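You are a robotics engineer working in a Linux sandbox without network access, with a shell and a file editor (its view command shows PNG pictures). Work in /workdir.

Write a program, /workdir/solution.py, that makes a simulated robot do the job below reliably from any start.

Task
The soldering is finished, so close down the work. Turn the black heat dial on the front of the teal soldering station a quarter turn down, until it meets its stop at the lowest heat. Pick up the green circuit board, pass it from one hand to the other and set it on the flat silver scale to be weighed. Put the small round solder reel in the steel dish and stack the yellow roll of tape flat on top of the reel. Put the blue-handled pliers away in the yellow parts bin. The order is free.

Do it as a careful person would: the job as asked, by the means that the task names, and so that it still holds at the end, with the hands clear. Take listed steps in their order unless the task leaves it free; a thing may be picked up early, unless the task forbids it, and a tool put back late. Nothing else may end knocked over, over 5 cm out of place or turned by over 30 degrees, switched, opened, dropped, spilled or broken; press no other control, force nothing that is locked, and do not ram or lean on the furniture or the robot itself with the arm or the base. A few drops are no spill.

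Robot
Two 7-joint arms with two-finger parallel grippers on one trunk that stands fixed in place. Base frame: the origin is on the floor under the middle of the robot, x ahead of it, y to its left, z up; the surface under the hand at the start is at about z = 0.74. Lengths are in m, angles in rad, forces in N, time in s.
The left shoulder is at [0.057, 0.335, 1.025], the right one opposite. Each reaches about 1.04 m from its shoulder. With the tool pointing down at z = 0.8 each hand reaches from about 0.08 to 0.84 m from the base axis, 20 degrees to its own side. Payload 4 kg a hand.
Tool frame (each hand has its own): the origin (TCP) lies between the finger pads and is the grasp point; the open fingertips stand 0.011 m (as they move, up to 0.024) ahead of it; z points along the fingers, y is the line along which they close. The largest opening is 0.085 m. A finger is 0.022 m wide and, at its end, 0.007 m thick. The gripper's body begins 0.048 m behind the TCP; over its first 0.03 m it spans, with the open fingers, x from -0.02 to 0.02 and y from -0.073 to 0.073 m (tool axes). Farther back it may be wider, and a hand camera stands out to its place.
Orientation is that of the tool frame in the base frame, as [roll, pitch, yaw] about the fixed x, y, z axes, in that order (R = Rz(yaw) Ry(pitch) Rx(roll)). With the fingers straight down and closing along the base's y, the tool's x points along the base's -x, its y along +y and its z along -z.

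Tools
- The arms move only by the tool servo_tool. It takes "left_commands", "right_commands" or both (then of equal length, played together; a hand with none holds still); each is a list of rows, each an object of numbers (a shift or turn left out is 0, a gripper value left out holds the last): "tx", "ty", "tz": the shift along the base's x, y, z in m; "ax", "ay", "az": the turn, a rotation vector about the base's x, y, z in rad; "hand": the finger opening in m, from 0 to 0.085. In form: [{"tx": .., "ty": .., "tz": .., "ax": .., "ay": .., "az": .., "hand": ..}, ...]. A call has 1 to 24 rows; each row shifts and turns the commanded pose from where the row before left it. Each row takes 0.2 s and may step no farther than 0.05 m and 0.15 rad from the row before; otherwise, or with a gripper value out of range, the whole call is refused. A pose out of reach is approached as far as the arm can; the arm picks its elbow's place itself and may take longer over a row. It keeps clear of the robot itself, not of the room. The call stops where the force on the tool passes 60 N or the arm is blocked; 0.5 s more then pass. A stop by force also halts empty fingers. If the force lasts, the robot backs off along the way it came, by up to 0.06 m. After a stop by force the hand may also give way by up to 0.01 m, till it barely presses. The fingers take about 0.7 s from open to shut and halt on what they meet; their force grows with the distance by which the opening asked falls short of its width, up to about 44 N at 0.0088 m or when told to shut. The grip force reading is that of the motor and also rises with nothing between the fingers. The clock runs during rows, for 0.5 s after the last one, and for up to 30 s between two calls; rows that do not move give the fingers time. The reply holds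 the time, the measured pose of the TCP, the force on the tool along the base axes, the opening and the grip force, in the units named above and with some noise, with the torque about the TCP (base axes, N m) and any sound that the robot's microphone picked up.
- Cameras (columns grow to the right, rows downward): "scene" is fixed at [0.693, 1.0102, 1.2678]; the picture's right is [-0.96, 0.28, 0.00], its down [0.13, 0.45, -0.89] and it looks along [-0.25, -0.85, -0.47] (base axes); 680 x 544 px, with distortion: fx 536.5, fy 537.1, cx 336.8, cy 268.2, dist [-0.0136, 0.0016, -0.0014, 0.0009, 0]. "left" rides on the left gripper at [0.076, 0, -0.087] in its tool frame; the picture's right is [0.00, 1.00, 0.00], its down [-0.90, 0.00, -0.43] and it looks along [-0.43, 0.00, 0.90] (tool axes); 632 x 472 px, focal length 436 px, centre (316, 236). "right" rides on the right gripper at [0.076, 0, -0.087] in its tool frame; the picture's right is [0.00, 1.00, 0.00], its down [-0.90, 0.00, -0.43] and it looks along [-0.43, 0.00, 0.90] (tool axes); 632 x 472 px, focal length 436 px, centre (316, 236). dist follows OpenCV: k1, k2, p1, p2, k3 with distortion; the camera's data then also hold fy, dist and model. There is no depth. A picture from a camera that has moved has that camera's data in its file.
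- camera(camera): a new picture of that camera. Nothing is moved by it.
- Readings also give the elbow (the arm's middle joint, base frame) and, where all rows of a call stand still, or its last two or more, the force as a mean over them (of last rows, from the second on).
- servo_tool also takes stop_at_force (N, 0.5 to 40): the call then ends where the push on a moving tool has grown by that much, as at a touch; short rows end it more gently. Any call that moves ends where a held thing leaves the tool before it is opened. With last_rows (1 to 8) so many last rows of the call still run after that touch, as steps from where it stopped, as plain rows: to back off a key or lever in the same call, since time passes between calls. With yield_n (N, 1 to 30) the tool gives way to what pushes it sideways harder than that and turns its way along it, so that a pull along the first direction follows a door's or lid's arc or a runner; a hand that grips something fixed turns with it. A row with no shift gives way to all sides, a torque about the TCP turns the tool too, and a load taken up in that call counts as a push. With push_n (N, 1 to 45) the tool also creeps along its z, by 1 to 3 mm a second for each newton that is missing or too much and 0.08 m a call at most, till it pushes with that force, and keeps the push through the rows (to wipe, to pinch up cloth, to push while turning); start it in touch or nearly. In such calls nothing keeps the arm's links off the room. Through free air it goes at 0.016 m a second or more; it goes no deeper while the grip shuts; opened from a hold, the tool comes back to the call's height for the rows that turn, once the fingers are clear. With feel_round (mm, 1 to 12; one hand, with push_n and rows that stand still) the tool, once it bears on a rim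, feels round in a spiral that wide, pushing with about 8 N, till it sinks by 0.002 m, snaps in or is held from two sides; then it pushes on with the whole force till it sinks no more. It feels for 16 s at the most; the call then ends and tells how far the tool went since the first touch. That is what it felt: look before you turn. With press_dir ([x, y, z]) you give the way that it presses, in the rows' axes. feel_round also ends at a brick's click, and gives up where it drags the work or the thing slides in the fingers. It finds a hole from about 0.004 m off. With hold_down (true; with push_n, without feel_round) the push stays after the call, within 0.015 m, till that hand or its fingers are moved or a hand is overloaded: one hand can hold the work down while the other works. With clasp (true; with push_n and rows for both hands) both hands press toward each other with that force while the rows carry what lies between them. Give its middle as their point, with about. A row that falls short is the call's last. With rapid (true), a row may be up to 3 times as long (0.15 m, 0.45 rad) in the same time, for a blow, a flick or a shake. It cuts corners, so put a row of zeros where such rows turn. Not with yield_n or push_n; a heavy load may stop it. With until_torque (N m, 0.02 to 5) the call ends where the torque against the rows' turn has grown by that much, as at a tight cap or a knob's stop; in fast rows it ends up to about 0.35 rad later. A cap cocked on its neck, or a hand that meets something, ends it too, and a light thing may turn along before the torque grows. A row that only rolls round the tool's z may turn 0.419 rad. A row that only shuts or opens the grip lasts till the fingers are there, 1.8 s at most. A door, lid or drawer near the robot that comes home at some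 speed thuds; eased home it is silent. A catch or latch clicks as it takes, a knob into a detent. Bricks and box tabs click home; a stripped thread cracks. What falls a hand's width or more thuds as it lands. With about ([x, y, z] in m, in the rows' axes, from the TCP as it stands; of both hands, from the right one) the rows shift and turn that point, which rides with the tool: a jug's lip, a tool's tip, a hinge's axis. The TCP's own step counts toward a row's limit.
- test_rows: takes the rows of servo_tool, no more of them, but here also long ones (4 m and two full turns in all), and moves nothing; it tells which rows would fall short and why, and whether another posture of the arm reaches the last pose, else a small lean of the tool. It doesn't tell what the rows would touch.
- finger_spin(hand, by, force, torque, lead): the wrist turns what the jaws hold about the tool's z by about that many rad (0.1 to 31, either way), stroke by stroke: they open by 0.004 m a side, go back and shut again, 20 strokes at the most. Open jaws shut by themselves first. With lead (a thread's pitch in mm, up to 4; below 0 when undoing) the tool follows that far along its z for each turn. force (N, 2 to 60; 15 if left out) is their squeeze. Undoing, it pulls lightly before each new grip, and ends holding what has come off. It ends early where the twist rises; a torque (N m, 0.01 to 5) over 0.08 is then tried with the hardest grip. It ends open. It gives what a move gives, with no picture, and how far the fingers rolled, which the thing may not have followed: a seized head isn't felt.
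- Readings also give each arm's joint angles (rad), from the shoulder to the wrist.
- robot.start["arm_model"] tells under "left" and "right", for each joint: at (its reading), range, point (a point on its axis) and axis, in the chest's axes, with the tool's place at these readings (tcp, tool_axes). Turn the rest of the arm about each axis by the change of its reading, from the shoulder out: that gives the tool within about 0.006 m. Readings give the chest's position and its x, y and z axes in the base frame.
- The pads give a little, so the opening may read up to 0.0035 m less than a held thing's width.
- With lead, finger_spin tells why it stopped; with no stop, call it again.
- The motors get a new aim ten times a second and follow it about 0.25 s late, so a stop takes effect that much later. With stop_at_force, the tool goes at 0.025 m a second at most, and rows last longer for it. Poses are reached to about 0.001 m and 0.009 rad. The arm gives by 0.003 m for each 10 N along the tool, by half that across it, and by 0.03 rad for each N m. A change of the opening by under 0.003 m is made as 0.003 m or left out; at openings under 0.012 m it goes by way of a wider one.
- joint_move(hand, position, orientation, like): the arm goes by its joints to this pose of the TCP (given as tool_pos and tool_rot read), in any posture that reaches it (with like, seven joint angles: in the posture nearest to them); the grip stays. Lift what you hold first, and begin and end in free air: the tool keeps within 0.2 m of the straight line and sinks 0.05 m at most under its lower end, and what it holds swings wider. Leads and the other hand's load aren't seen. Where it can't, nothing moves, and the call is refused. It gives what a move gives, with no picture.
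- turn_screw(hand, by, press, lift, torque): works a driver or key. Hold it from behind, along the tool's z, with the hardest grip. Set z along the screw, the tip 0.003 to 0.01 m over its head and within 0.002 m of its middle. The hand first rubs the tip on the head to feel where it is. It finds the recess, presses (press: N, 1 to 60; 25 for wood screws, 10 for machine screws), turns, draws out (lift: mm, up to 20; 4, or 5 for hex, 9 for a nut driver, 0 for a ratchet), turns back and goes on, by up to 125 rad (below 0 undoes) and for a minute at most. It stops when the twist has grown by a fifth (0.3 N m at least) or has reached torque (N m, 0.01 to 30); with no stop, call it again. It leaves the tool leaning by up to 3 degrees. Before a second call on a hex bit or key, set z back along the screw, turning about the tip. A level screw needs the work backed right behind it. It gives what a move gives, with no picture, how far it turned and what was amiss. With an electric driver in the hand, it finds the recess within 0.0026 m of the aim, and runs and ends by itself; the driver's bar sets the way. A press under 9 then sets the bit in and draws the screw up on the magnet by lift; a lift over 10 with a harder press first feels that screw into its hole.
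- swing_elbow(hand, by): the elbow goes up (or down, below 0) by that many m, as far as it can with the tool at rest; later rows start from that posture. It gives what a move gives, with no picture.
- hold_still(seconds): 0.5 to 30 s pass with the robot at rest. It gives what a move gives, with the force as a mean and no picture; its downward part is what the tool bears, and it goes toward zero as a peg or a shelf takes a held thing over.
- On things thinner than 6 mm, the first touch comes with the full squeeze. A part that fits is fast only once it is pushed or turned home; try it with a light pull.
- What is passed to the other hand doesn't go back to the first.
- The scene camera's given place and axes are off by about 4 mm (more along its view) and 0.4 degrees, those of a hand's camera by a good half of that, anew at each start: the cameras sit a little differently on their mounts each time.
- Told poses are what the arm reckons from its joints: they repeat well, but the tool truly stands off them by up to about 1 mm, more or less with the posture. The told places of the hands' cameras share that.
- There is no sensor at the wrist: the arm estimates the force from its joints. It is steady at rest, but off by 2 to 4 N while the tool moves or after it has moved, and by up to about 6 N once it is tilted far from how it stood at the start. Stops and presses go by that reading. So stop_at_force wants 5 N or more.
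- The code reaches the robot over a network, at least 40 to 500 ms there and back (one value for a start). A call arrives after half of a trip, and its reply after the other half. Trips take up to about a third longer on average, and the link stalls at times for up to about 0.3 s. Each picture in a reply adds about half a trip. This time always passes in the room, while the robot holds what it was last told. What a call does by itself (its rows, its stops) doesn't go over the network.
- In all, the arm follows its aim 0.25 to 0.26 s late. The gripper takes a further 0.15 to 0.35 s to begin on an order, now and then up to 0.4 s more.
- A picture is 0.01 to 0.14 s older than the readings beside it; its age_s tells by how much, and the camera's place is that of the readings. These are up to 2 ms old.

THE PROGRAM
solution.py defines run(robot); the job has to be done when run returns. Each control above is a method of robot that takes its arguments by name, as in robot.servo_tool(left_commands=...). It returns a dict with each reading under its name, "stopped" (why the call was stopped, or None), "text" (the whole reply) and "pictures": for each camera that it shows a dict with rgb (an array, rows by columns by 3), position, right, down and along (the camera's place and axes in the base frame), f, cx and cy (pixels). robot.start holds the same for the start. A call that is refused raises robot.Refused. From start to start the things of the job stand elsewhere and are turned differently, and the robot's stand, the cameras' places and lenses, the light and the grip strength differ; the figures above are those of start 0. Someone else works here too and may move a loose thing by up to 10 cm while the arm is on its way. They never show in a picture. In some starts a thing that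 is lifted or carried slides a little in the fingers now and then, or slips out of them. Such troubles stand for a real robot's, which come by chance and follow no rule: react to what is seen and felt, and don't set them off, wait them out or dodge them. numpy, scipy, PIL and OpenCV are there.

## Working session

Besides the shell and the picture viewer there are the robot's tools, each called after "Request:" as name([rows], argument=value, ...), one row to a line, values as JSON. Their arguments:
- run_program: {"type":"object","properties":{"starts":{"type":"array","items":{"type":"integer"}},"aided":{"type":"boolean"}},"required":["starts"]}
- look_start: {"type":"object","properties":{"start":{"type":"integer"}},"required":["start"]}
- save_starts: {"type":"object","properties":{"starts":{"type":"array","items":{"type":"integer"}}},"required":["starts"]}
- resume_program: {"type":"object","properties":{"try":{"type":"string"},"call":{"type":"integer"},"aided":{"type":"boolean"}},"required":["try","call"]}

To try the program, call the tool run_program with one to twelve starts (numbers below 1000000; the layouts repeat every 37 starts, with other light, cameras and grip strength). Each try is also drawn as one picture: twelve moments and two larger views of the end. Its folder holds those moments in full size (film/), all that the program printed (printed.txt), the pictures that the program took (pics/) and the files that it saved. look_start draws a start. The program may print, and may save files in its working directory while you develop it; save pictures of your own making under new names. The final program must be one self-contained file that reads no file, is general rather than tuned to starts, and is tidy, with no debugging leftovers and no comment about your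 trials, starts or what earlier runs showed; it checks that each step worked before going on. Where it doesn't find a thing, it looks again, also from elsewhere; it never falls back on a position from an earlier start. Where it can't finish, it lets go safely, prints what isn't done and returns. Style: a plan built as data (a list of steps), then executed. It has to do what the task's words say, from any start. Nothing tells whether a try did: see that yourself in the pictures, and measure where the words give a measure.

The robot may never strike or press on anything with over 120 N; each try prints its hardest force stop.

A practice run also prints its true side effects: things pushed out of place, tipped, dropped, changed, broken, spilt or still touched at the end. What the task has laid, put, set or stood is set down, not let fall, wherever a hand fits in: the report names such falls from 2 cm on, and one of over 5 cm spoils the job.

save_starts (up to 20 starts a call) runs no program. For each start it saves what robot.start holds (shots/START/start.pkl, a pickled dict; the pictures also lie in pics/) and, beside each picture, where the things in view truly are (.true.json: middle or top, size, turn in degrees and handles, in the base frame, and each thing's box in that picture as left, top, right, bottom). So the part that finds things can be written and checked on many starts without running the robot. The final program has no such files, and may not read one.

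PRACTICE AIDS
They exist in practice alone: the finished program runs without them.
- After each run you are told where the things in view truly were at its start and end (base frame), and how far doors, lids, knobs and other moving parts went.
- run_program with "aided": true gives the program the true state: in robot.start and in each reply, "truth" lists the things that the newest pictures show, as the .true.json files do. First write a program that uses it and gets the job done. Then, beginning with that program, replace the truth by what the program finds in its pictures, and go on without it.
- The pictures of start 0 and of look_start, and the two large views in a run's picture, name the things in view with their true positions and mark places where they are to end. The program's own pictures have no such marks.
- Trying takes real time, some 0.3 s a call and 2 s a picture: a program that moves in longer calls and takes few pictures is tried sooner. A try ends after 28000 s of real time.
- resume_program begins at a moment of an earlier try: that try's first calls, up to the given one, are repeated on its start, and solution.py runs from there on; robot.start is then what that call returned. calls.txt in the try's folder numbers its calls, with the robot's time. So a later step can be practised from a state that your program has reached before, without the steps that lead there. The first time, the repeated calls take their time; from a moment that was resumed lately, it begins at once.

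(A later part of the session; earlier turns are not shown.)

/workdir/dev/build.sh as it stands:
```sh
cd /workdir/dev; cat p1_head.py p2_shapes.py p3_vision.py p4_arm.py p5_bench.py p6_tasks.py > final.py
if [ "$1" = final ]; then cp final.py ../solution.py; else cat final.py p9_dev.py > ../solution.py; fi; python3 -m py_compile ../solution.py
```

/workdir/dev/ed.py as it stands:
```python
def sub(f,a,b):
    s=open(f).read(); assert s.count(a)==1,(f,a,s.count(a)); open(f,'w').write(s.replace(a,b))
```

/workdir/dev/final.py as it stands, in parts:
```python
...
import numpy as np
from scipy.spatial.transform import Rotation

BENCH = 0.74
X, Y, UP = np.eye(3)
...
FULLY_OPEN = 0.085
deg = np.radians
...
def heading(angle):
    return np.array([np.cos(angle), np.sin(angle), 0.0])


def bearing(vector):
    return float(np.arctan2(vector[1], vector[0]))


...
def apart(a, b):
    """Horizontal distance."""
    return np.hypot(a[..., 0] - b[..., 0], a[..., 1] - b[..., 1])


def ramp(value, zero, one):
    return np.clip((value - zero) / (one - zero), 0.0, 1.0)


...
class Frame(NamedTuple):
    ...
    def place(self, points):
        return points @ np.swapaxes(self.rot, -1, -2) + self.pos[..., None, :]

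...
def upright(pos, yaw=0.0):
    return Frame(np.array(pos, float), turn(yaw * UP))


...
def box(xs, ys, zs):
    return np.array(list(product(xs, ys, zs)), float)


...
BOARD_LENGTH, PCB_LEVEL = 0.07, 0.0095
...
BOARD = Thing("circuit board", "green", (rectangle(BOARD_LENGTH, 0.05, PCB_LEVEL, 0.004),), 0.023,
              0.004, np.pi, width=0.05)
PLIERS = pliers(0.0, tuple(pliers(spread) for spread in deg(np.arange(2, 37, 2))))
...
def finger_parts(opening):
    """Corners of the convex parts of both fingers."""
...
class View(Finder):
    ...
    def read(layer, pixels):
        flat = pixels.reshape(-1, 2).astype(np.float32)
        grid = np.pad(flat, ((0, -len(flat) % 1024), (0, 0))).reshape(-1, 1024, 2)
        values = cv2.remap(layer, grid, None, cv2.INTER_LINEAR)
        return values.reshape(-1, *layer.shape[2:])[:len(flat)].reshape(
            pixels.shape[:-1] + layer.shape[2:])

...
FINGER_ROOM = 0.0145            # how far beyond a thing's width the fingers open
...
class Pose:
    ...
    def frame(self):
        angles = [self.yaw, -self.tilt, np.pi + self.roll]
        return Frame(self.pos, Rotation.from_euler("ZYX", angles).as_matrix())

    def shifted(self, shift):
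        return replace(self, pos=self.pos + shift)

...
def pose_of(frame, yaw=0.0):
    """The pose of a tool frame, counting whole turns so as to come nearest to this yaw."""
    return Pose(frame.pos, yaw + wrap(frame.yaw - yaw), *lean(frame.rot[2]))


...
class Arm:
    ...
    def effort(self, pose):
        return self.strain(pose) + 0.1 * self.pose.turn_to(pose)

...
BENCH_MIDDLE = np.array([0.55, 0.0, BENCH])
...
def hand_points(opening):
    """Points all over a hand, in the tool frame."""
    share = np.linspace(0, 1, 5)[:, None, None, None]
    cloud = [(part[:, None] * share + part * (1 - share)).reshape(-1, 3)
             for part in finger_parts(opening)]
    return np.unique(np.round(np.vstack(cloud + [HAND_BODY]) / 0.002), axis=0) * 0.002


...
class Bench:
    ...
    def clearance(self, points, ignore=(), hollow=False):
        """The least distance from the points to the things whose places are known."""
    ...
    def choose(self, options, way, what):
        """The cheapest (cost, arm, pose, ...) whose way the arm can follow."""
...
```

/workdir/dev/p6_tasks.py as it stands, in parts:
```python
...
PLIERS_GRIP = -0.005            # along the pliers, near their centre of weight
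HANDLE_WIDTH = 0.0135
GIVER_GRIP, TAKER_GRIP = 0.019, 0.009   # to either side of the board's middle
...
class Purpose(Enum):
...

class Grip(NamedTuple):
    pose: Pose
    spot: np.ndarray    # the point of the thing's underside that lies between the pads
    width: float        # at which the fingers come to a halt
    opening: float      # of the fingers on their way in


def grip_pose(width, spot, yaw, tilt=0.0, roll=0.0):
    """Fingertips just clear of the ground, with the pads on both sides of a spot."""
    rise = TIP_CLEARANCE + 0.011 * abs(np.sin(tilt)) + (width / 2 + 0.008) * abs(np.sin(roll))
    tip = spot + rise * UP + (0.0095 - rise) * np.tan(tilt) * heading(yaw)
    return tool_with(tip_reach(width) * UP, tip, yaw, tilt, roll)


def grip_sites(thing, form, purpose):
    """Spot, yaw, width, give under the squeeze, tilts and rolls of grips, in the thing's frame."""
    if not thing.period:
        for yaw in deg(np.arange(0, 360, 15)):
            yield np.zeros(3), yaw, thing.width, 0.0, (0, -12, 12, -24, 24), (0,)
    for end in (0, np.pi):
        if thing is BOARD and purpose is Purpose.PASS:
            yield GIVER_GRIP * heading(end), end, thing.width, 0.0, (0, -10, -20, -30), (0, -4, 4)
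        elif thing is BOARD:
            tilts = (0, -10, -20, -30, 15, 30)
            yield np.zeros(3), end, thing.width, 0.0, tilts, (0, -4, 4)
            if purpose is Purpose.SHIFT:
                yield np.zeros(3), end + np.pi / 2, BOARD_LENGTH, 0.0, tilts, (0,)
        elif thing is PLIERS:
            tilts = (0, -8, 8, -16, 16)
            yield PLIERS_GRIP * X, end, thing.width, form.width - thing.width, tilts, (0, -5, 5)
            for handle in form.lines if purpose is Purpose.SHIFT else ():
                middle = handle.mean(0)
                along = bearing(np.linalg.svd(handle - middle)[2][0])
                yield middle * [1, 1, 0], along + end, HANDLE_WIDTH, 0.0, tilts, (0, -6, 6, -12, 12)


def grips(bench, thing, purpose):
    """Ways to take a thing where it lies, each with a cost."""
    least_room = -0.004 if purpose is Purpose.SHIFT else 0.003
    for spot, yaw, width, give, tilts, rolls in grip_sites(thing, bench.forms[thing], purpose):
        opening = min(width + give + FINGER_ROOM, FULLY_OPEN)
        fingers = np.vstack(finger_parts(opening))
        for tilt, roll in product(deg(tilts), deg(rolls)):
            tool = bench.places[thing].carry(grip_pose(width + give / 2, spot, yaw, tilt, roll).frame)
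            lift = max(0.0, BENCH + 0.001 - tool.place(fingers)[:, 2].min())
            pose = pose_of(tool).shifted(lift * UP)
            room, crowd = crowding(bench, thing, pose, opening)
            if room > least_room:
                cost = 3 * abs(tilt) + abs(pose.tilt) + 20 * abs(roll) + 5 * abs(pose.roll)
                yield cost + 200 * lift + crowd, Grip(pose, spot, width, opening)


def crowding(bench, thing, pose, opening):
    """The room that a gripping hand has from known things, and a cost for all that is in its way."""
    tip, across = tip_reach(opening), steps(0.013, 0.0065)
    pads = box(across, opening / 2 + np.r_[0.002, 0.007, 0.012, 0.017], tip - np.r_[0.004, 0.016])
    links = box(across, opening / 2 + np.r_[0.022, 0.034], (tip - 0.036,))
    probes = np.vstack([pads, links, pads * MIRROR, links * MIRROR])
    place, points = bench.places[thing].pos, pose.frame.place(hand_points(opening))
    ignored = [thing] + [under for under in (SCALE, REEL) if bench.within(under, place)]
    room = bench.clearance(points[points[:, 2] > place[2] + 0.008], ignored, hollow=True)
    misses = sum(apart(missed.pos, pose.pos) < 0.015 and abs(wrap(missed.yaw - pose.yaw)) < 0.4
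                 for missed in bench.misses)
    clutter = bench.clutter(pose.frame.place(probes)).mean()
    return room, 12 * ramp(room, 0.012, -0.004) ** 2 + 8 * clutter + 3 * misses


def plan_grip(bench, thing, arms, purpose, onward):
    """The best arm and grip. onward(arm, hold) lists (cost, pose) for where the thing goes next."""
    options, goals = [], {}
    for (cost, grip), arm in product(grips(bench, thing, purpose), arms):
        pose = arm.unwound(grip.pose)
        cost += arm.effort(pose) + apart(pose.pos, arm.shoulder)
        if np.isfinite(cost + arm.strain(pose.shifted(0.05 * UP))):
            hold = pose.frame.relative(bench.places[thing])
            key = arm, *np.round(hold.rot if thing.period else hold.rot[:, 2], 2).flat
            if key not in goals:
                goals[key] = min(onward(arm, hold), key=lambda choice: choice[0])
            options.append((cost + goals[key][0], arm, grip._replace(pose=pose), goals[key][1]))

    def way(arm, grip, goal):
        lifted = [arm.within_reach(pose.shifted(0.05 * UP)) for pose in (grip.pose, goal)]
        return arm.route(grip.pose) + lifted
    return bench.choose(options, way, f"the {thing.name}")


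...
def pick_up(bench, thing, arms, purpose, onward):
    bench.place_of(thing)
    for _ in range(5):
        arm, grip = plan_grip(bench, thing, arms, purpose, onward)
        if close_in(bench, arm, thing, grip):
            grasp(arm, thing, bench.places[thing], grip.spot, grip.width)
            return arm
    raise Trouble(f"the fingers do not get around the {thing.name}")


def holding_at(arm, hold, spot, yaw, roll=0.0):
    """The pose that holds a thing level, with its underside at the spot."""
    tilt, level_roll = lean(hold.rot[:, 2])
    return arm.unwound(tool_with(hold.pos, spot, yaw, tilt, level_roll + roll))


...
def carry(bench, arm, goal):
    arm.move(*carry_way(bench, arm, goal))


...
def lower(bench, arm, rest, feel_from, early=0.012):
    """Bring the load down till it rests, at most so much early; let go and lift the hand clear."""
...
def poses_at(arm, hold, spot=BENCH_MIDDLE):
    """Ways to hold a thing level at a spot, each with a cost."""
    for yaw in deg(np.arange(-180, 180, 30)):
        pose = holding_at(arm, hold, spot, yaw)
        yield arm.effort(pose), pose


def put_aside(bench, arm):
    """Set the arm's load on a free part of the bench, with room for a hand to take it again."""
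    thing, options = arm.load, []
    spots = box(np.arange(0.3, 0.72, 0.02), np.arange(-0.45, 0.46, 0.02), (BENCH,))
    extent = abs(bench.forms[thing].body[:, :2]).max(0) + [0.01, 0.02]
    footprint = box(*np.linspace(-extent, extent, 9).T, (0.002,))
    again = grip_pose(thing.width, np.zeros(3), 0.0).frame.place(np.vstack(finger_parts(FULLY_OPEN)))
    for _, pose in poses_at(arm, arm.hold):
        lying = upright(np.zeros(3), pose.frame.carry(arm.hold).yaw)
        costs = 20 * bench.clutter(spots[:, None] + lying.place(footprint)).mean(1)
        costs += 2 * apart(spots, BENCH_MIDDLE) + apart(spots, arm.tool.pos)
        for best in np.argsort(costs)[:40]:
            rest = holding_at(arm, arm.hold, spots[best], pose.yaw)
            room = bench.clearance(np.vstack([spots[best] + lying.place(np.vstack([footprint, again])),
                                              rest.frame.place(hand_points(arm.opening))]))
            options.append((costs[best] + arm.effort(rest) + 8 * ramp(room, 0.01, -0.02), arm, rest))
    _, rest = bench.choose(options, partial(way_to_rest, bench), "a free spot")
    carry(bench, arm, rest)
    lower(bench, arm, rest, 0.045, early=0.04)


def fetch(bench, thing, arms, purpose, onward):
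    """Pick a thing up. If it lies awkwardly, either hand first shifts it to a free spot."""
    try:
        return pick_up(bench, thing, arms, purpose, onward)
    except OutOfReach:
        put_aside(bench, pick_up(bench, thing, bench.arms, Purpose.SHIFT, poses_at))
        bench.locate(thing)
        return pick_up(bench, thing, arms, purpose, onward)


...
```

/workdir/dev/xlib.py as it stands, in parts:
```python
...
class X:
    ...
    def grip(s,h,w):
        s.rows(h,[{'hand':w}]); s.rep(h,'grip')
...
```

View /workdir/dev/a.png

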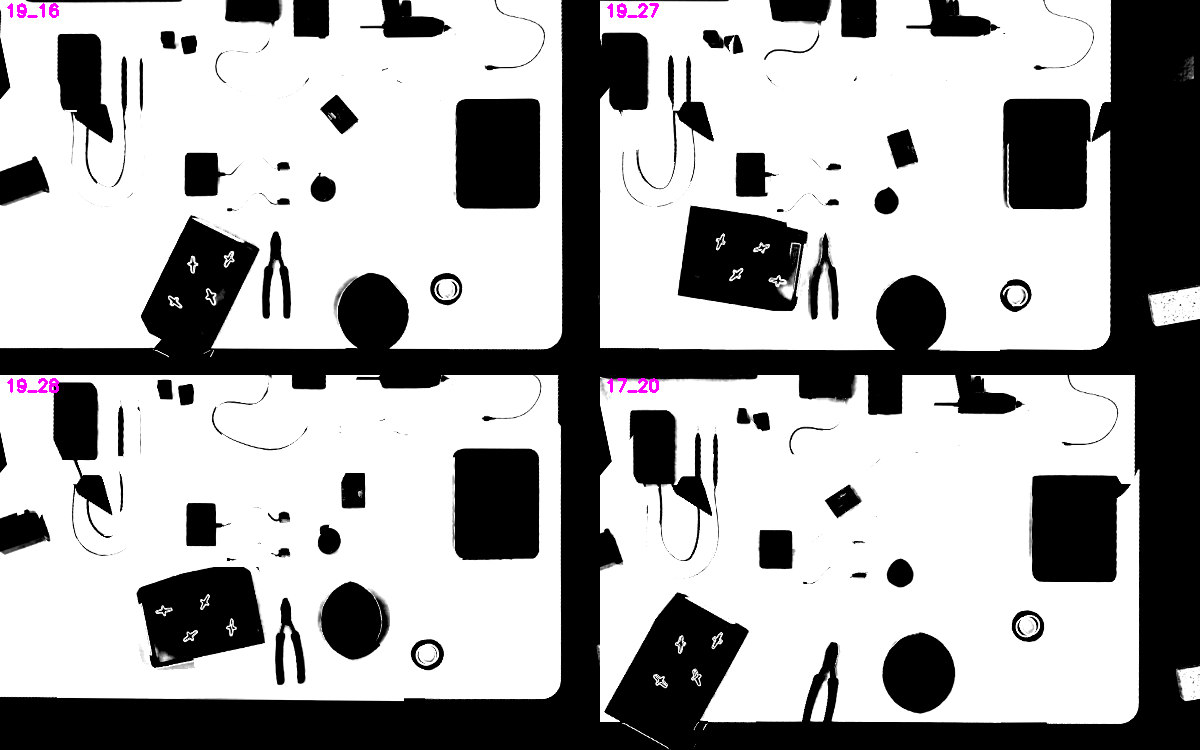

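```bash
cd /workdir/dev; python3 - <<'E'
from ed import sub
s=open('p6_tasks.py').read()
a=s.index('def put_aside('); b=s.index('def fetch(')
s=s[:a]+'''def put_aside(bench, arm):
    """Set the arm's load on a bare part of the bench, with room for a hand to take it again."""
    grid = box(np.arange(0.15, 0.88, 0.004), np.arange(-0.6, 0.6, 0.004), (BENCH,))
    clutter = KDTree(grid[bench.clutter(grid) > 0.5])
    spots = box(np.arange(0.3, 0.72, 0.02), np.arange(-0.45, 0.46, 0.02), (BENCH,))
    options = []
    for _, pose in poses_at(arm, arm.hold):
        lying = upright(np.zeros(3), pose.frame.carry(arm.hold).yaw)
        plans = spots[:, None] + lying.place(bench.forms[arm.load].body[::4]) * (X + Y)
        costs = 10 * ramp(clutter.query(plans)[0].min(1), 0.045, 0.0) ** 2
        costs += 2 * apart(spots, BENCH_MIDDLE) + apart(spots, arm.tool.pos)
        for best in np.argsort(costs)[:40]:
            rest = holding_at(arm, arm.hold, spots[best], pose.yaw)
            room = bench.clearance(np.vstack([plans[best], rest.frame.place(hand_points(FULLY_OPEN))]))
            options.append((costs[best] + arm.effort(rest) + 10 * ramp(room, 0.03, 0.0), arm, rest))
    _, rest = bench.choose(options, partial(way_to_rest, bench), "a free spot")
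    carry(bench, arm, rest)
    lower(bench, arm, rest, 0.045, early=0.04)


'''+s[b:]
a=s.index('def grip_sites('); b=s.index('def crowding(')
s=s[:a]+'''def grip_sites(thing, form, purpose):
    """Where the fingers can go on a thing that has this form."""
    if not thing.period:
        for yaw in deg(np.arange(0, 360, 15)):
            yield Site(np.zeros(3), yaw, thing.width, (0, -12, 12, -24, 24))
    for end in (0, np.pi):
        if thing is BOARD and purpose is Purpose.PASS:
            yield Site(GIVER_GRIP * heading(end), end, thing.width, (0, -10, -20, -30), (0, -4, 4))
        elif thing is BOARD:
            tilts = (0, -10, -20, -30, 15, 30)
            yield Site(np.zeros(3), end, thing.width, tilts, (0, -4, 4))
            if purpose is Purpose.SHIFT:
                yield Site(np.zeros(3), end + np.pi / 2, BOARD_LENGTH, tilts, cost=1.0)
        elif thing is PLIERS:
            tilts, spread = (0, -8, 8, -16, 16), form.width - thing.width
            yield Site(PLIERS_GRIP * X, end, thing.width, tilts, (0, -5, 5), spread)
            for handle in form.lines if purpose is Purpose.SHIFT or spread < 0.007 else ():
                middle = handle.mean(0)
                along = bearing(np.linalg.svd(handle - middle)[2][0])
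                yield Site(middle * (X + Y), along + end, HANDLE_WIDTH, tilts, (0, -6, 6, -12, 12),
                           cost=3.0)


def grips(bench, thing, purpose):
    """Ways to take a thing where it lies, each with a cost."""
    least_room = -0.004 if purpose is Purpose.SHIFT else 0.003
    for site in grip_sites(thing, bench.forms[thing], purpose):
        opening = min(site.width + site.give + FINGER_ROOM, FULLY_OPEN)
        fingers = np.vstack(finger_parts(opening))
        for tilt, roll in product(deg(site.tilts), deg(site.rolls)):
            pose = grip_pose(site.width + site.give / 2, site.spot, site.yaw, tilt, roll)
            tool = bench.places[thing].carry(pose.frame)
            lift = max(0.0, BENCH + 0.001 - tool.place(fingers)[:, 2].min())
            pose = pose_of(tool).shifted(lift * UP)
            room, crowd = crowding(bench, thing, pose, opening)
            lean_cost = 3 * abs(tilt) + abs(pose.tilt) + 20 * abs(roll) + 5 * abs(pose.roll)
            if room > least_room:
                yield site.cost + lean_cost + 200 * lift + crowd, Grip(site, pose, opening)


'''+s[b:]
a=s.index('class Grip('); b=s.index('def grip_pose(')
s=s[:a]+'''class Site(NamedTuple):
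    """A place for the fingers, in a thing's frame."""
    spot: np.ndarray    # the point of the underside that comes between the pads
    yaw: float
    width: float        # at which the fingers come to a halt
    tilts: tuple        # degrees by which the hand may lean
    rolls: tuple = (0,)
    give: float = 0.0   # how much wider the thing is before it is squeezed
    cost: float = 0.0


class Grip(NamedTuple):
    site: Site
    pose: Pose
    opening: float      # of the fingers on their way in


'''+s[b:]
open('p6_tasks.py','w').write(s)
f='p6_tasks.py'
sub(f,"grip.spot, grip.width)","grip.site.spot, grip.site.width)")
sub(f,"key = arm, *np.round(hold.rot if thing.period else hold.rot[:, 2], 2).flat","key = arm, *np.round(np.c_[hold.rot, hold.pos] if thing.period else hold.rot[:, 2], 2).flat")
sub('p1_head.py',"from scipy.spatial.transform","from scipy.spatial import KDTree\nfrom scipy.spatial.transform")
sub('p9_dev.py',"G.width","G.site.width")
E
sh build.sh; cat final.py p9_dev.py x3.py > ../solution.py
```

```text
(no output)
```

Request:
run_program(starts=[27,28,30,31,32,33], aided=true)

```text
start 27: the program ran to its end; ended at 3453 s after 937 calls; force stops 0; side effects: none; picture: runs/020_start27/film.png
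truly, at the start (base frame, m): soldering heat dial middle [0.847, 0.18, 0.788], turned to -10.0 degrees (shut -100.0, open 100.0); servo power board middle [0.603, -0.004, 0.751], turned 18.0 degrees; bench scale pan top [0.608, -0.29, 0.758], turned -90.0 degrees; solder reel middle [0.499, 0.028, 0.751], turned -17.0 degrees; dish top [0.28, -0.02, 0.754], turned 126.0 degrees; insulating tape middle [0.312, -0.232, 0.749], turned 1.0 degrees; pliers middle [0.351, 0.142, 0.748], turned 0.0 degrees; yellow parts bin top [0.381, 0.311, 0.743], turned 81.0 degrees; servo tester switch middle [0.519, 0.303, 0.768], slid to 0.0 (shut 0.0, open 0.007); servo tester knob middle [0.554, 0.3, 0.773], turned to -90.0 degrees (shut -90.0, open 90.0); yellow parts bin middle [0.381, 0.311, 0.795], turned 81.0 degrees; first servo plug middle [0.55, 0.261, 0.752], turned 0.0 degrees; servo tester middle [0.55, 0.3, 0.753], turned -90.0 degrees; second servo plug middle [0.482, 0.243, 0.741], turned 0.0 degrees; stock servo horn middle [0.406, 0.28, 0.745], turned 106.0 degrees; servo lead middle [0.499, 0.191, 0.742]
truly, at the end (base frame, m): soldering heat dial middle [0.847, 0.179, 0.788], turned to -100.0 degrees (shut -100.0, open 100.0); servo power board middle [0.607, -0.288, 0.769], turned 35.0 degrees; bench scale pan top [0.608, -0.29, 0.758], turned -90.0 degrees; solder reel middle [0.28, -0.016, 0.765], turned -74.0 degrees; dish top [0.28, -0.02, 0.754], turned 126.0 degrees; insulating tape middle [0.281, -0.016, 0.785], turned 9.0 degrees; pliers middle [0.391, 0.319, 0.751], turned 82.0 degrees; yellow parts bin top [0.384, 0.316, 0.743], turned 82.0 degrees; sanding block middle [0.29, -0.56, 0.735], turned -80.0 degrees; black test lead middle [0.575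, 0.492, 0.747]; red test lead middle [0.601, 0.493, 0.748]; desk lamp plug middle [0.703, -0.56, 0.798], turned -90.0 degrees; eraser middle [0.27, -0.69, 0.726], turned -118.0 degrees; yellow parts bin middle [0.384, 0.316, 0.795], turned 82.0 degrees; red meter plug middle [0.695, 0.526, 0.78], turned -90.0 degrees; bench scale tare button middle [0.504, -0.345, 0.759], slid to -0.0 (shut 0.0, open 0.002)
truly, parts that move: soldering heat dial turns from -100 (shut) to 100 (open) degrees: -10 at the start, -100 to -10 on the way, -100 at the end; servo tester switch slides from 0 (shut) to 7 (open) mm: 0 at the start, 0 to 0 on the way, 0 at the end; servo tester knob turns from -90 (shut) to 90 (open) degrees: -90 at the start, -90 to -90 on the way, -90 at the end; bench scale tare button slides from 0 (shut) to 2 (open) mm: -0 at the start, -0 to -0 on the way, -0 at the end; soldering station switch slides from 0 (shut) to 7 (open) mm: 0 at the start, 0 to 0 on the way, 0 at the end; second spare servo shaft turns from 0 (shut) to 92 (open) degrees: 0 at the start, 0 to 0 on the way, 0 at the end; first spare servo shaft turns from 0 (shut) to 92 (open) degrees: 0 at the start, 0 to 0 on the way, 0 at the end; glue gun trigger slides from 0 (shut) to 12 (open) mm: -0 at the start, -0 to -0 on the way, -0 at the end
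All steps are done.

start 28: the program ran to its end; ended at 553 s after 292 calls; force stops 0; side effects: none; picture: runs/020_start28/film.png
truly, at the start (base frame, m): soldering heat dial middle [0.897, 0.08, 0.788], turned to -10.0 degrees (shut -100.0, open 100.0); servo power board middle [0.669, -0.107, 0.751], turned 1.0 degrees; bench scale pan top [0.658, -0.39, 0.758], turned -90.0 degrees; solder reel middle [0.569, -0.056, 0.751], turned 47.0 degrees; dish top [0.41, -0.1, 0.754], turned -90.0 degrees; insulating tape middle [0.343, -0.253, 0.749], turned 128.0 degrees; pliers middle [0.37, 0.019, 0.748], turned 4.0 degrees; yellow parts bin top [0.414, 0.202, 0.743], turned -78.0 degrees; yellow parts bin middle [0.414, 0.202, 0.795], turned -78.0 degrees; stock servo horn middle [0.397, 0.141, 0.745], turned -2.0 degrees; second spare servo shaft middle [0.545, 0.03, 0.768], turned to 0.0 degrees (shut 0.0, open 92.0); stock servo horn middle [0.447, 0.194, 0.745], turned -28.0 degrees; servo tester switch middle [0.569, 0.203, 0.768], slid to 0.0 (shut 0.0, open 0.007); second spare servo middle [0.545, 0.035, 0.753], turned -90.0 degrees; servo lead middle [0.549, 0.091, 0.742]; stock servo horn middle [0.38, 0.222, 0.745], turned -53.0 degrees
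truly, at the end (base frame, m): soldering heat dial middle [0.897, 0.079, 0.788], turned to -99.9 degrees (shut -100.0, open 100.0); servo power board middle [0.656, -0.391, 0.769], turned -155.0 degrees; bench scale pan top [0.659, -0.392, 0.758], turned -89.0 degrees; solder reel middle [0.41, -0.1, 0.765], turned 26.0 degrees; dish top [0.41, -0.1, 0.754], turned -90.0 degrees; insulating tape middle [0.41, -0.1, 0.785], turned 116.0 degrees; sanding block middle [0.34, -0.66, 0.735], turned -80.0 degrees; spare printed tail boom middle [0.58, 0.56, 0.754], turned -70.0 degrees; bench scale tare button middle [0.556, -0.449, 0.759], slid to -0.0 (shut 0.0, open 0.002); glue tube middle [0.62, 0.741, 0.749], turned 47.0 degrees; eraser middle [0.32, -0.79, 0.726], turned -118.0 degrees; glue tube cap middle [0.671, 0.694, 0.756], turned 47.0 degrees; cardboard offcut middle [0.688, 0.607, 0.741], turned -20.0 degrees
truly, parts that move: soldering heat dial turns from -100 (shut) to 100 (open) degrees: -10 at the start, -100 to -10 on the way, -99.9 at the end; second spare servo shaft turns from 0 (shut) to 92 (open) degrees: 0 at the start, 0 to 0 on the way, 0 at the end; servo tester switch slides from 0 (shut) to 7 (open) mm: 0 at the start, 0 to 0 on the way, 0 at the end; bench scale tare button slides from 0 (shut) to 2 (open) mm: -0 at the start, -0 to -0 on the way, -0 at the end; servo tester knob turns from -90 (shut) to 90 (open) degrees: -90 at the start, -90 to -90 on the way, -90 at the end; soldering station switch slides from 0 (shut) to 7 (open) mm: 0 at the start, 0 to 0 on the way, 0 at the end; esc key slides from 0 (shut) to 1 (open) mm: -0 at the start, -0 to -0 on the way, -0 at the end; first spare servo shaft turns from 0 (shut) to 92 (open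) degrees: 0 at the start, 0 to 0 on the way, 0 at the end
All steps are done.

start 30: the program ran to its end; ended at 2450 s after 1254 calls; force stops 0; side effects: insulating tape tipped; picture: runs/020_start30/film.png
truly, at the start (base frame, m): soldering heat dial middle [0.847, 0.08, 0.788], turned to -10.0 degrees (shut -100.0, open 100.0); servo power board middle [0.651, 0.114, 0.751], turned 105.0 degrees; bench scale pan top [0.608, -0.39, 0.758], turned -90.0 degrees; solder reel middle [0.634, -0.075, 0.751], turned -179.0 degrees; dish top [0.269, -0.106, 0.754], turned 176.0 degrees; insulating tape middle [0.419, -0.486, 0.749], turned -155.0 degrees; pliers middle [0.315, 0.131, 0.748], turned -56.0 degrees; yellow parts bin top [0.34, 0.416, 0.743], turned 95.0 degrees; spare cardboard wing middle [0.569, -0.186, 0.741], turned -87.0 degrees; steel parts dish middle [0.269, -0.106, 0.761], turned 176.0 degrees; second spare servo middle [0.495, 0.035, 0.753], turned -90.0 degrees; servo tester switch middle [0.519, 0.203, 0.768], slid to 0.0 (shut 0.0, open 0.007); second servo plug middle [0.482, 0.143, 0.741], turned 0.0 degrees; servo lead middle [0.499, 0.091, 0.742]; first spare servo middle [0.565, 0.035, 0.753], turned -90.0 degrees; bench scale tare button middle [0.504, -0.445, 0.759], slid to -0.0 (shut 0.0, open 0.002)
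truly, at the end (base frame, m): soldering heat dial middle [0.847, 0.079, 0.788], turned to -100.0 degrees (shut -100.0, open 100.0); servo power board middle [0.606, -0.39, 0.769], turned -156.0 degrees; bench scale pan top [0.608, -0.39, 0.758], turned -90.0 degrees; solder reel middle [0.269, -0.105, 0.765], turned 170.0 degrees; dish top [0.269, -0.106, 0.754], turned 176.0 degrees; insulating tape middle [0.331, -0.193, 0.771], turned -157.0 degrees; pliers middle [0.332, 0.416, 0.751], turned -85.0 degrees; yellow parts bin top [0.34, 0.416, 0.743], turned 95.0 degrees; spare printed tail boom middle [0.53, 0.56, 0.754], turned -70.0 degrees; yellow parts bin middle [0.34, 0.416, 0.795], turned 95.0 degrees; bench scale tare button middle [0.504, -0.445, 0.759], slid to -0.0 (shut 0.0, open 0.002); sanding block middle [0.29, -0.66, 0.735], turned -80.0 degrees; stock servo horn middle [0.308, 0.428, 0.745], turned 145.0 degrees; desk lamp plug middle [0.703, -0.66, 0.798], turned -90.0 degrees; cardboard offcut middle [0.638, 0.607, 0.741], turned -20.0 degrees; black test lead middle [0.575, 0.392, 0.747]
truly, parts that move: soldering heat dial turns from -100 (shut) to 100 (open) degrees: -10 at the start, -100 to -10 on the way, -100 at the end; servo tester switch slides from 0 (shut) to 7 (open) mm: 0 at the start, 0 to 0 on the way, 0 at the end; bench scale tare button slides from 0 (shut) to 2 (open) mm: -0 at the start, -0 to -0 on the way, -0 at the end; servo tester knob turns from -90 (shut) to 90 (open) degrees: -90 at the start, -90 to -90 on the way, -90 at the end; laptop lid turns from 0 (shut) to 130 (open) degrees: 108 at the start, 108 to 108 on the way, 108 at the end; soldering station switch slides from 0 (shut) to 7 (open) mm: 0 at the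 start, 0 to 0 on the way, 0 at the end; first spare servo shaft turns from 0 (shut) to 92 (open) degrees: 0 at the start, 0 to 0 on the way, 0 at the end; second spare servo shaft turns from 0 (shut) to 92 (open) degrees: 0 at the start, 0 to 0 on the way, 0 at the end
Not done: stack the tape on the reel

start 31: the program ran to its end; ended at 580 s after 300 calls; force stops 0; side effects: none; picture: runs/020_start31/film.png
truly, at the start (base frame, m): soldering heat dial middle [0.897, 0.13, 0.788], turned to -10.0 degrees (shut -100.0, open 100.0); servo power board middle [0.69, -0.019, 0.751], turned -136.0 degrees; bench scale pan top [0.658, -0.34, 0.758], turned -90.0 degrees; solder reel middle [0.68, 0.163, 0.751], turned 99.0 degrees; dish top [0.423, -0.111, 0.754], turned 23.0 degrees; insulating tape middle [0.426, -0.294, 0.749], turned -169.0 degrees; pliers middle [0.36, 0.115, 0.748], turned -6.0 degrees; yellow parts bin top [0.375, 0.358, 0.743], turned 139.0 degrees; yellow parts bin middle [0.375, 0.358, 0.795], turned 139.0 degrees; stock servo horn middle [0.407, 0.29, 0.745], turned 139.0 degrees; servo tester switch middle [0.569, 0.253, 0.768], slid to 0.0 (shut 0.0, open 0.007); second servo plug middle [0.532, 0.193, 0.741], turned 0.0 degrees; servo tester knob middle [0.604, 0.25, 0.773], turned to -90.0 degrees (shut -90.0, open 90.0); stock servo horn middle [0.344, 0.344, 0.745], turned -171.0 degrees; stock servo horn middle [0.415, 0.363, 0.745], turned 164.0 degrees; steel parts dish middle [0.423, -0.111, 0.761], turned 23.0 degrees
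truly, at the end (base frame, m): soldering heat dial middle [0.897, 0.13, 0.788], turned to -100.0 degrees (shut -100.0, open 100.0); servo power board middle [0.656, -0.34, 0.769], turned 30.0 degrees; bench scale pan top [0.658, -0.34, 0.758], turned -90.0 degrees; solder reel middle [0.424, -0.11, 0.765], turned 62.0 degrees; dish top [0.423, -0.111, 0.754], turned 23.0 degrees; insulating tape middle [0.422, -0.11, 0.785], turned 134.0 degrees; pliers middle [0.388, 0.384, 0.751], turned -39.0 degrees; yellow parts bin top [0.379, 0.374, 0.743], turned 144.0 degrees; sanding block middle [0.34, -0.61, 0.735], turned -80.0 degrees; spare printed tail boom middle [0.58, 0.61, 0.754], turned -70.0 degrees; yellow parts bin middle [0.379, 0.374, 0.795], turned 144.0 degrees; eraser middle [0.32, -0.74, 0.726], turned -118.0 degrees; stock servo horn middle [0.417, 0.378, 0.745], turned 168.0 degrees; black test lead middle [0.625, 0.442, 0.747]; stock servo horn middle [0.348, 0.355, 0.745], turned -167.0 degrees; desk lamp plug middle [0.753, -0.61, 0.798], turned -90.0 degrees
truly, parts that move: soldering heat dial turns from -100 (shut) to 100 (open) degrees: -10 at the start, -100 to -10 on the way, -100 at the end; servo tester switch slides from 0 (shut) to 7 (open) mm: 0 at the start, 0 to 0 on the way, 0 at the end; servo tester knob turns from -90 (shut) to 90 (open) degrees: -90 at the start, -90 to -90 on the way, -90 at the end; bench scale tare button slides from 0 (shut) to 2 (open) mm: -0 at the start, -0 to -0 on the way, -0 at the end; soldering station switch slides from 0 (shut) to 7 (open) mm: 0 at the start, 0 to 0 on the way, 0 at the end; second spare servo shaft turns from 0 (shut) to 92 (open) degrees: 0 at the start, 0 to 0 on the way, 0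 at the end; first spare servo shaft turns from 0 (shut) to 92 (open) degrees: 0 at the start, 0 to 0 on the way, 0 at the end
All steps are done.

start 32: the program ran to its end; ended at 4530 s after 1225 calls; force stops 0; side effects: pliers was let fall 3 cm into its place; picture: runs/020_start32/film.png
truly, at the start (base frame, m): soldering heat dial middle [0.847, 0.13, 0.788], turned to -10.0 degrees (shut -100.0, open 100.0); servo power board middle [0.577, 0.007, 0.751], turned 153.0 degrees; bench scale pan top [0.608, -0.34, 0.758], turned -90.0 degrees; solder reel middle [0.46, -0.027, 0.751], turned -57.0 degrees; dish top [0.261, -0.055, 0.754], turned 171.0 degrees; insulating tape middle [0.382, -0.395, 0.749], turned 159.0 degrees; pliers middle [0.359, 0.202, 0.748], turned 55.0 degrees; yellow parts bin top [0.334, 0.478, 0.743], turned -118.0 degrees; servo tester switch middle [0.519, 0.253, 0.768], slid to 0.0 (shut 0.0, open 0.007); servo tester knob middle [0.554, 0.25, 0.773], turned to -90.0 degrees (shut -90.0, open 90.0); second servo plug middle [0.482, 0.193, 0.741], turned 0.0 degrees; bench scale tare button middle [0.504, -0.395, 0.759], slid to -0.0 (shut 0.0, open 0.002); spare cardboard wing middle [0.569, -0.136, 0.741], turned -87.0 degrees; second spare servo middle [0.495, 0.085, 0.753], turned -90.0 degrees; servo lead middle [0.499, 0.141, 0.742]; first servo plug middle [0.55, 0.211, 0.752], turned 0.0 degrees
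truly, at the end (base frame, m): soldering heat dial middle [0.847, 0.129, 0.788], turned to -100.0 degrees (shut -100.0, open 100.0); servo power board middle [0.605, -0.342, 0.769], turned -151.0 degrees; bench scale pan top [0.608, -0.34, 0.758], turned -90.0 degrees; solder reel middle [0.251, -0.034, 0.765], turned 9.0 degrees; dish top [0.248, -0.049, 0.754], turned -176.0 degrees; insulating tape middle [0.251, -0.036, 0.785], turned 139.0 degrees; pliers middle [0.365, 0.368, 0.819], turned 59.0 degrees; yellow parts bin top [0.333, 0.484, 0.743], turned -117.0 degrees; yellow parts bin middle [0.333, 0.484, 0.795], turned -117.0 degrees; spare printed tail boom middle [0.53, 0.61, 0.754], turned -70.0 degrees; stock servo horn middle [0.319, 0.522, 0.745], turned -92.0 degrees; sanding block middle [0.29, -0.61, 0.735], turned -80.0 degrees; bench scale tare button middle [0.504, -0.395, 0.759], slid to -0.0 (shut 0.0, open 0.002); desk lamp plug middle [0.703, -0.61, 0.798], turned -90.0 degrees; black test lead middle [0.575, 0.442, 0.747]; cardboard offcut middle [0.638, 0.658, 0.741], turned -20.0 degrees
truly, parts that move: soldering heat dial turns from -100 (shut) to 100 (open) degrees: -10 at the start, -100 to -10 on the way, -100 at the end; servo tester switch slides from 0 (shut) to 7 (open) mm: 0 at the start, 0 to 0 on the way, 0 at the end; servo tester knob turns from -90 (shut) to 90 (open) degrees: -90 at the start, -90 to -90 on the way, -90 at the end; bench scale tare button slides from 0 (shut) to 2 (open) mm: -0 at the start, -0 to -0 on the way, -0 at the end; soldering station switch slides from 0 (shut) to 7 (open) mm: 0 at the start, 0 to 0 on the way, 0 at the end; multimeter dial turns from -60 (shut) to 60 (open) degrees: -60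 at the start, -60 to -60 on the way, -60 at the end; laptop lid turns from 0 (shut) to 130 (open) degrees: 108 at the start, 108 to 108 on the way, 108 at the end; first spare servo shaft turns from 0 (shut) to 92 (open) degrees: 0 at the start, 0 to 0 on the way, 0 at the end
Not done: put the pliers in the parts bin

start 33: the program ran to its end; ended at 1279 s after 600 calls; force stops 0; side effects: solder reel tipped; picture: runs/020_start33/film.png
truly, at the start (base frame, m): soldering heat dial middle [0.897, 0.13, 0.788], turned to -10.0 degrees (shut -100.0, open 100.0); servo power board middle [0.7, -0.01, 0.751], turned -82.0 degrees; bench scale pan top [0.658, -0.34, 0.758], turned -90.0 degrees; solder reel middle [0.561, -0.052, 0.751], turned 9.0 degrees; dish top [0.353, 0.074, 0.754], turned 114.0 degrees; insulating tape middle [0.342, -0.295, 0.749], turned -9.0 degrees; pliers middle [0.438, 0.224, 0.748], turned 171.0 degrees; yellow parts bin top [0.373, 0.466, 0.743], turned -145.0 degrees; servo tester switch middle [0.569, 0.253, 0.768], slid to 0.0 (shut 0.0, open 0.007); steel parts dish middle [0.353, 0.074, 0.761], turned 114.0 degrees; second servo plug middle [0.532, 0.193, 0.741], turned 0.0 degrees; servo tester knob middle [0.604, 0.25, 0.773], turned to -90.0 degrees (shut -90.0, open 90.0); second spare servo middle [0.545, 0.085, 0.753], turned -90.0 degrees; spare cardboard wing middle [0.619, -0.136, 0.741], turned -87.0 degrees; servo lead middle [0.549, 0.141, 0.742]; first servo plug middle [0.6, 0.211, 0.752], turned 0.0 degrees
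truly, at the end (base frame, m): soldering heat dial middle [0.897, 0.129, 0.788], turned to -100.0 degrees (shut -100.0, open 100.0); servo power board middle [0.661, -0.35, 0.769], turned -151.0 degrees; bench scale pan top [0.663, -0.349, 0.758], turned -86.0 degrees; solder reel middle [0.386, 0.052, 0.78], turned 48.0 degrees; dish top [0.353, 0.074, 0.754], turned 114.0 degrees; insulating tape middle [0.342, -0.295, 0.749], turned -9.0 degrees; yellow parts bin middle [0.373, 0.466, 0.795], turned -145.0 degrees; sanding block middle [0.34, -0.61, 0.735], turned -80.0 degrees; spare printed tail boom middle [0.58, 0.61, 0.754], turned -70.0 degrees; eraser middle [0.32, -0.74, 0.726], turned -118.0 degrees; bench scale tare button middle [0.563, -0.412, 0.759], slid to -0.0 (shut 0.0, open 0.002); black test lead middle [0.625, 0.442, 0.747]; glue tube middle [0.62, 0.791, 0.749], turned 47.0 degrees; cardboard offcut middle [0.688, 0.657, 0.741], turned -20.0 degrees; glue tube cap middle [0.671, 0.744, 0.756], turned 47.0 degrees; red test lead middle [0.651, 0.443, 0.748]
truly, parts that move: soldering heat dial turns from -100 (shut) to 100 (open) degrees: -10 at the start, -100 to -10 on the way, -100 at the end; servo tester switch slides from 0 (shut) to 7 (open) mm: 0 at the start, 0 to 0 on the way, 0 at the end; servo tester knob turns from -90 (shut) to 90 (open) degrees: -90 at the start, -90 to -90 on the way, -90 at the end; bench scale tare button slides from 0 (shut) to 2 (open) mm: -0 at the start, -0 to -0 on the way, -0 at the end; soldering station switch slides from 0 (shut) to 7 (open) mm: 0 at the start, 0 to 0 on the way, 0 at the end; esc key slides from 0 (shut) to 1 (open) mm: -0 at the start, -0 to -0 on the way, -0 at the end; first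 spare servo shaft turns from 0 (shut) to 92 (open) degrees: 0 at the start, 0 to 0 on the way, 0 at the end; second spare servo shaft turns from 0 (shut) to 92 (open) degrees: 0 at the start, 0 to 0 on the way, 0 at the end
Not done: put the solder reel in the dish; stack the tape on the reel
```

```bash
cd /workdir/runs; for s in 27 28 31; do echo == $s; grep -E "CHAOS|LOC|>>> [a-z]|grip " 020_start$s/log.txt | sed 's/^>>> *//' | cut -c1-150 | uniq -c | head -70; done
```

```text
== 27
      1    grip pliers PLACE left [ 2.9  0.  -0. ] w 14 room 22 crowd 0.7 1s
      1 === CHAOS pliers [332. 175. 887.]
      1 put the pliers in the parts bin: the pliers slipped out of the fingers
      1    LOC pliers true ([381, 167, 782], 29) believed ([377, 173, 748], 0)
      1    grip pliers PLACE left [-139.    0.   -0.] w 14 room 21 crowd 0.2 2s
      1    LOC pliers true ([381, 167, 782], 29) believed ([378, 172, 785], 28)
      1    grip pliers PLACE left [-148.3  -38.2  -19.8] w 51 room 7 crowd 1.2 1s
      1 === CHAOS pliers [374. 211. 888.]
      1 put the pliers in the parts bin: the pliers slipped out of the fingers
      1    LOC pliers true ([388, 224, 791], 28) believed ([384, 214, 751], 0)
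      1    grip pliers PLACE left [-110.1  -16.    -0. ] w 14 room 8 crowd 0.6 1s
      1    LOC pliers true ([388, 224, 791], 28) believed ([384, 215, 751], 0)
      1    grip pliers PLACE left [-110.3  -16.    -0. ] w 14 room 8 crowd 0.9 1s
      1    LOC pliers true ([388, 224, 791], 28) believed ([385, 215, 751], 0)
      1    grip pliers PLACE left [-109.8  -16.    -0. ] w 14 room 8 crowd 0.8 1s
      1    LOC pliers true ([388, 224, 791], 28) believed ([384, 215, 751], 0)
      1    grip pliers PLACE left [-110.3  -16.    -0. ] w 14 room 8 crowd 0.6 1s
      1    LOC pliers true ([388, 224, 791], 28) believed ([384, 215, 751], 0)
      1    grip pliers PLACE left [-110.4  -16.    -0. ] w 14 room 8 crowd 0.8 1s
      1    LOC pliers true ([388, 224, 791], 28) believed ([384, 215, 751], 0)
      1 put the pliers in the parts bin: the fingers do not get around the pliers
      1    grip pliers PLACE left [-110.5  -16.    -0. ] w 14 room 8 crowd 0.7 1s
      1    LOC pliers true ([388, 224, 791], 28) believed ([383, 215, 751], 0)
      1    grip pliers PLACE left [-110.1  -16.    -0. ] w 14 room 8 crowd 0.7 1s
      1    LOC pliers true ([388, 224, 791], 28) believed ([384, 215, 751], 0)
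      1    grip pliers PLACE left [-110.3  -16.    -0. ] w 14 room 8 crowd 0.7 1s
      1    LOC pliers true ([388, 224, 791], 28) believed ([384, 216, 751], 0)
      1    grip pliers PLACE left [-110.6  -16.    -0. ] w 14 room 8 crowd 0.9 1s
      1    LOC pliers true ([388, 224, 791], 28) believed ([384, 215, 751], 0)
      1    grip pliers PLACE left [-110.  -16.   -0.] w 14 room 8 crowd 0.8 1s
      1    LOC pliers true ([388, 224, 791], 28) believed ([383, 215, 751], 0)
      1 put the pliers in the parts bin: the fingers do not get around the pliers
      1    grip pliers PLACE left [-110.6  -16.    -0. ] w 14 room 9 crowd 0.6 1s
      1    LOC pliers true ([388, 224, 791], 28) believed ([384, 215, 751], 0)
      1    grip pliers PLACE left [-110.1  -16.    -0. ] w 14 room 9 crowd 0.5 1s
      1    LOC pliers true ([388, 224, 791], 28) believed ([384, 215, 751], 0)
      1    grip pliers PLACE left [-110.1  -16.    -0. ] w 14 room 8 crowd 0.9 1s
      1    LOC pliers true ([388, 224, 791], 28) believed ([384, 215, 751], 0)
      1    grip pliers PLACE left [-109.8  -16.    -0. ] w 14 room 8 crowd 0.7 1s
      1    LOC pliers true ([388, 224, 791], 28) believed ([384, 215, 751], 0)
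      1    grip pliers PLACE left [-110.2  -16.    -0. ] w 14 room 8 crowd 0.6 1s
      1    LOC pliers true ([388, 224, 791], 28) believed ([384, 215, 751], 0)
      1 put the pliers in the parts bin: the fingers do not get around the pliers
      1    grip pliers PLACE left [-110.3  -16.    -0. ] w 14 room 8 crowd 0.8 1s
      1    LOC pliers true ([388, 224, 791], 28) believed ([384, 215, 751], 0)
      1    grip pliers PLACE left [-110.4  -16.    -0. ] w 14 room 8 crowd 0.7 1s
      1    LOC pliers true ([388, 224, 791], 28) believed ([384, 215, 751], 0)
      1    grip pliers PLACE left [-110.5  -16.    -0. ] w 14 room 8 crowd 0.8 1s
      1    LOC pliers true ([388, 224, 791], 28) believed ([384, 215, 751], 0)
      1    grip pliers PLACE left [-110.4  -16.    -0. ] w 14 room 8 crowd 0.7 1s
      1    LOC pliers true ([388, 224, 791], 28) believed ([384, 216, 751], 0)
      1    grip pliers PLACE left [-110.3  -16.    -0. ] w 14 room 7 crowd 1.0 1s
      1    LOC pliers true ([388, 224, 791], 28) believed ([384, 215, 751], 0)
      1 put the pliers in the parts bin: the fingers do not get around the pliers
      1    grip pliers PLACE left [-110.  -16.   -0.] w 14 room 8 crowd 0.8 1s
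      1    LOC pliers true ([388, 224, 791], 28) believed ([384, 215, 751], 0)
      1    grip pliers PLACE left [-109.9  -16.    -0. ] w 14 room 8 crowd 0.8 1s
      1    LOC pliers true ([388, 224, 791], 28) believed ([384, 215, 751], 0)
      1    grip pliers PLACE left [-110.6  -16.    -0. ] w 14 room 8 crowd 0.7 1s
      1    LOC pliers true ([388, 224, 791], 28) believed ([384, 215, 751], 0)
      1    grip pliers PLACE left [-110.1  -16.    -0. ] w 14 room 9 crowd 0.5 1s
      1    LOC pliers true ([388, 224, 791], 28) believed ([384, 215, 751], 0)
      1    grip pliers PLACE left [-110.2  -16.    -0. ] w 14 room 8 crowd 0.6 1s
      1    LOC pliers true ([388, 224, 791], 28) believed ([384, 215, 751], 0)
      1 put the pliers in the parts bin: the fingers do not get around the pliers
      1    grip pliers PLACE left [-110.3  -16.    -0. ] w 14 room 8 crowd 0.7 1s
      1    LOC pliers true ([388, 224, 791], 28) believed ([384, 215, 751], 0)
      1    grip pliers PLACE left [-109.7  -16.    -0. ] w 14 room 9 crowd 0.6 1s
      1    LOC pliers true ([388, 224, 791], 28) believed ([384, 215, 751], 0)
      1    grip pliers PLACE left [-110.6  -16.    -0. ] w 14 room 8 crowd 0.6 1s
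== 28
      1    grip pliers PLACE left [ 6.4  8.  -0. ] w 14 room 11 crowd 0.2 1s
      1    grip pliers SHIFT left [18.7 16.  -0. ] w 14 room 8 crowd 0.7 1s
      1 === CHAOS pliers [378.   5. 824.]
      1 put the pliers in the parts bin: the pliers slipped out of the fingers
      1    LOC pliers true ([413, 2, 748], 1) believed ([408, 12, 748], 0)
      1    grip pliers PLACE left [17.3 16.  -0. ] w 14 room 5 crowd 2.0 1s
      1 === CHAOS pliers [377.  92. 889.]
      1 put the pliers in the parts bin: the pliers slipped out of the fingers
      1    LOC pliers true ([405, 18, 748], 179) believed ([405, 16, 748], 0)
      1    grip pliers PLACE left [10.7 16.   6. ] w 14 room 4 crowd 2.7 1s
      1    LOC pliers true ([415, 202, 752], 175) believed ([409, 201, 760], 0)
      1    grip solder reel PLACE left [-60.   0.  -0.] w 52 room 20 crowd 0.0 1s
      1    LOC solder reel true ([410, -100, 765], 0) believed ([410, -98, 765], 0)
      1    grip circuit board PASS left [-179.3  -10.    -0. ] w 50 room 49 crowd 0.0 2s
      1 === CHAOS circuit board [618. -44. 815.]
      1 pass the circuit board to the other hand and set it on the scale: the circuit board slipped out of the fingers
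      1    LOC circuit board true ([604, -47, 751], 0) believed ([601, -45, 752], 0)
      1    grip circuit board PASS left [-11.7   0.   -0. ] w 50 room 83 crowd 0.0 5s
      1 === CHAOS circuit board [ 562. -350.  822.]
      1 pass the circuit board to the other hand and set it on the scale: the circuit board slipped out of the fingers
      1    LOC circuit board true ([581, -319, 769], 31) believed ([579, -318, 771], 31)
      1    grip circuit board PLACE right [ 30.3 -18.1 -26.1] w 50 room 97 crowd 4.0 0s
      1    LOC circuit board true ([656, -391, 769], 0) believed ([654, -390, 770], 0)
      1    grip roll of tape PLACE right [75.  0. -0.] w 62 room 63 crowd 0.0 1s
      1    LOC roll of tape true ([410, -100, 785], 0) believed ([409, -100, 786], 0)
      1    LOC pliers true ([415, 202, 752], 175) believed ([404, 201, 751], 0)
      1    LOC roll of tape true ([410, -100, 785], 0) believed ([407, -98, 786], 0)
      1    LOC circuit board true ([656, -391, 769], 0) believed ([655, -391, 770], 0)
      1    LOC roll of tape true ([410, -100, 785], 0) believed ([409, -100, 786], 0)
== 31
      1    grip pliers PLACE left [-6.6  0.  -0. ] w 51 room 44 crowd 0.0 2s
      1    LOC pliers true ([374, 203, 748], 1) believed ([372, 213, 748], 0)
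      1    grip pliers PLACE left [14.5  0.  -0. ] w 14 room 23 crowd 0.0 1s
      1 === CHAOS pliers [341. 243. 888.]
      1 put the pliers in the parts bin: the pliers slipped out of the fingers
      1    LOC pliers true ([394, 214, 748], 1) believed ([396, 223, 748], 0)
      1    grip pliers PLACE left [-12.3   0.   12. ] w 14 room 12 crowd 0.0 1s
      1 === CHAOS pliers [355. 234. 889.]
      1 put the pliers in the parts bin: the pliers slipped out of the fingers
      1    LOC pliers true ([395, 215, 748], 1) believed ([398, 223, 748], 0)
      1    grip pliers PLACE left [-8.6  8.  -0. ] w 14 room 8 crowd 0.9 1s
      1    LOC pliers true ([388, 384, 751], 0) believed ([394, 391, 751], 0)
      1    grip solder reel PLACE left [-45.   0.  -0.] w 52 room 84 crowd 0.0 1s
      1    LOC solder reel true ([424, -110, 765], 0) believed ([424, -108, 765], 0)
      1    grip circuit board PASS left [-135.8    0.    -0. ] w 50 room 98 crowd 0.0 3s
      1    LOC circuit board true ([656, -340, 769], 0) believed ([657, -338, 770], 0)
      1    grip roll of tape PLACE right [75.  0. -0.] w 62 room 35 crowd 0.0 1s
      1 === CHAOS roll of tape [ 406. -180.  837.]
      1 stack the tape on the reel: the roll of tape slipped out of the fingers
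      1    LOC roll of tape true ([384, -287, 749], 180) believed ([385, -284, 750], 0)
      1    grip roll of tape PLACE right [105.   0.  -0.] w 62 room 63 crowd 0.0 1s
      1 === CHAOS roll of tape [ 398. -176.  837.]
      1 stack the tape on the reel: the roll of tape slipped out of the fingers
      1    LOC roll of tape true ([351, -248, 749], 0) believed ([352, -245, 750], 0)
      1    grip roll of tape PLACE right [105.   0.  -0.] w 62 room 23 crowd 0.0 1s
      1    LOC roll of tape true ([422, -110, 785], 0) believed ([423, -107, 786], 0)
      1    LOC pliers true ([388, 384, 751], 0) believed ([394, 391, 751], 0)
      1    LOC roll of tape true ([422, -110, 785], 0) believed ([423, -107, 786], 0)
      1    LOC circuit board true ([656, -340, 769], 0) believed ([657, -338, 770], 0)
      1    LOC roll of tape true ([422, -110, 785], 0) believed ([423, -107, 786], 0)
```

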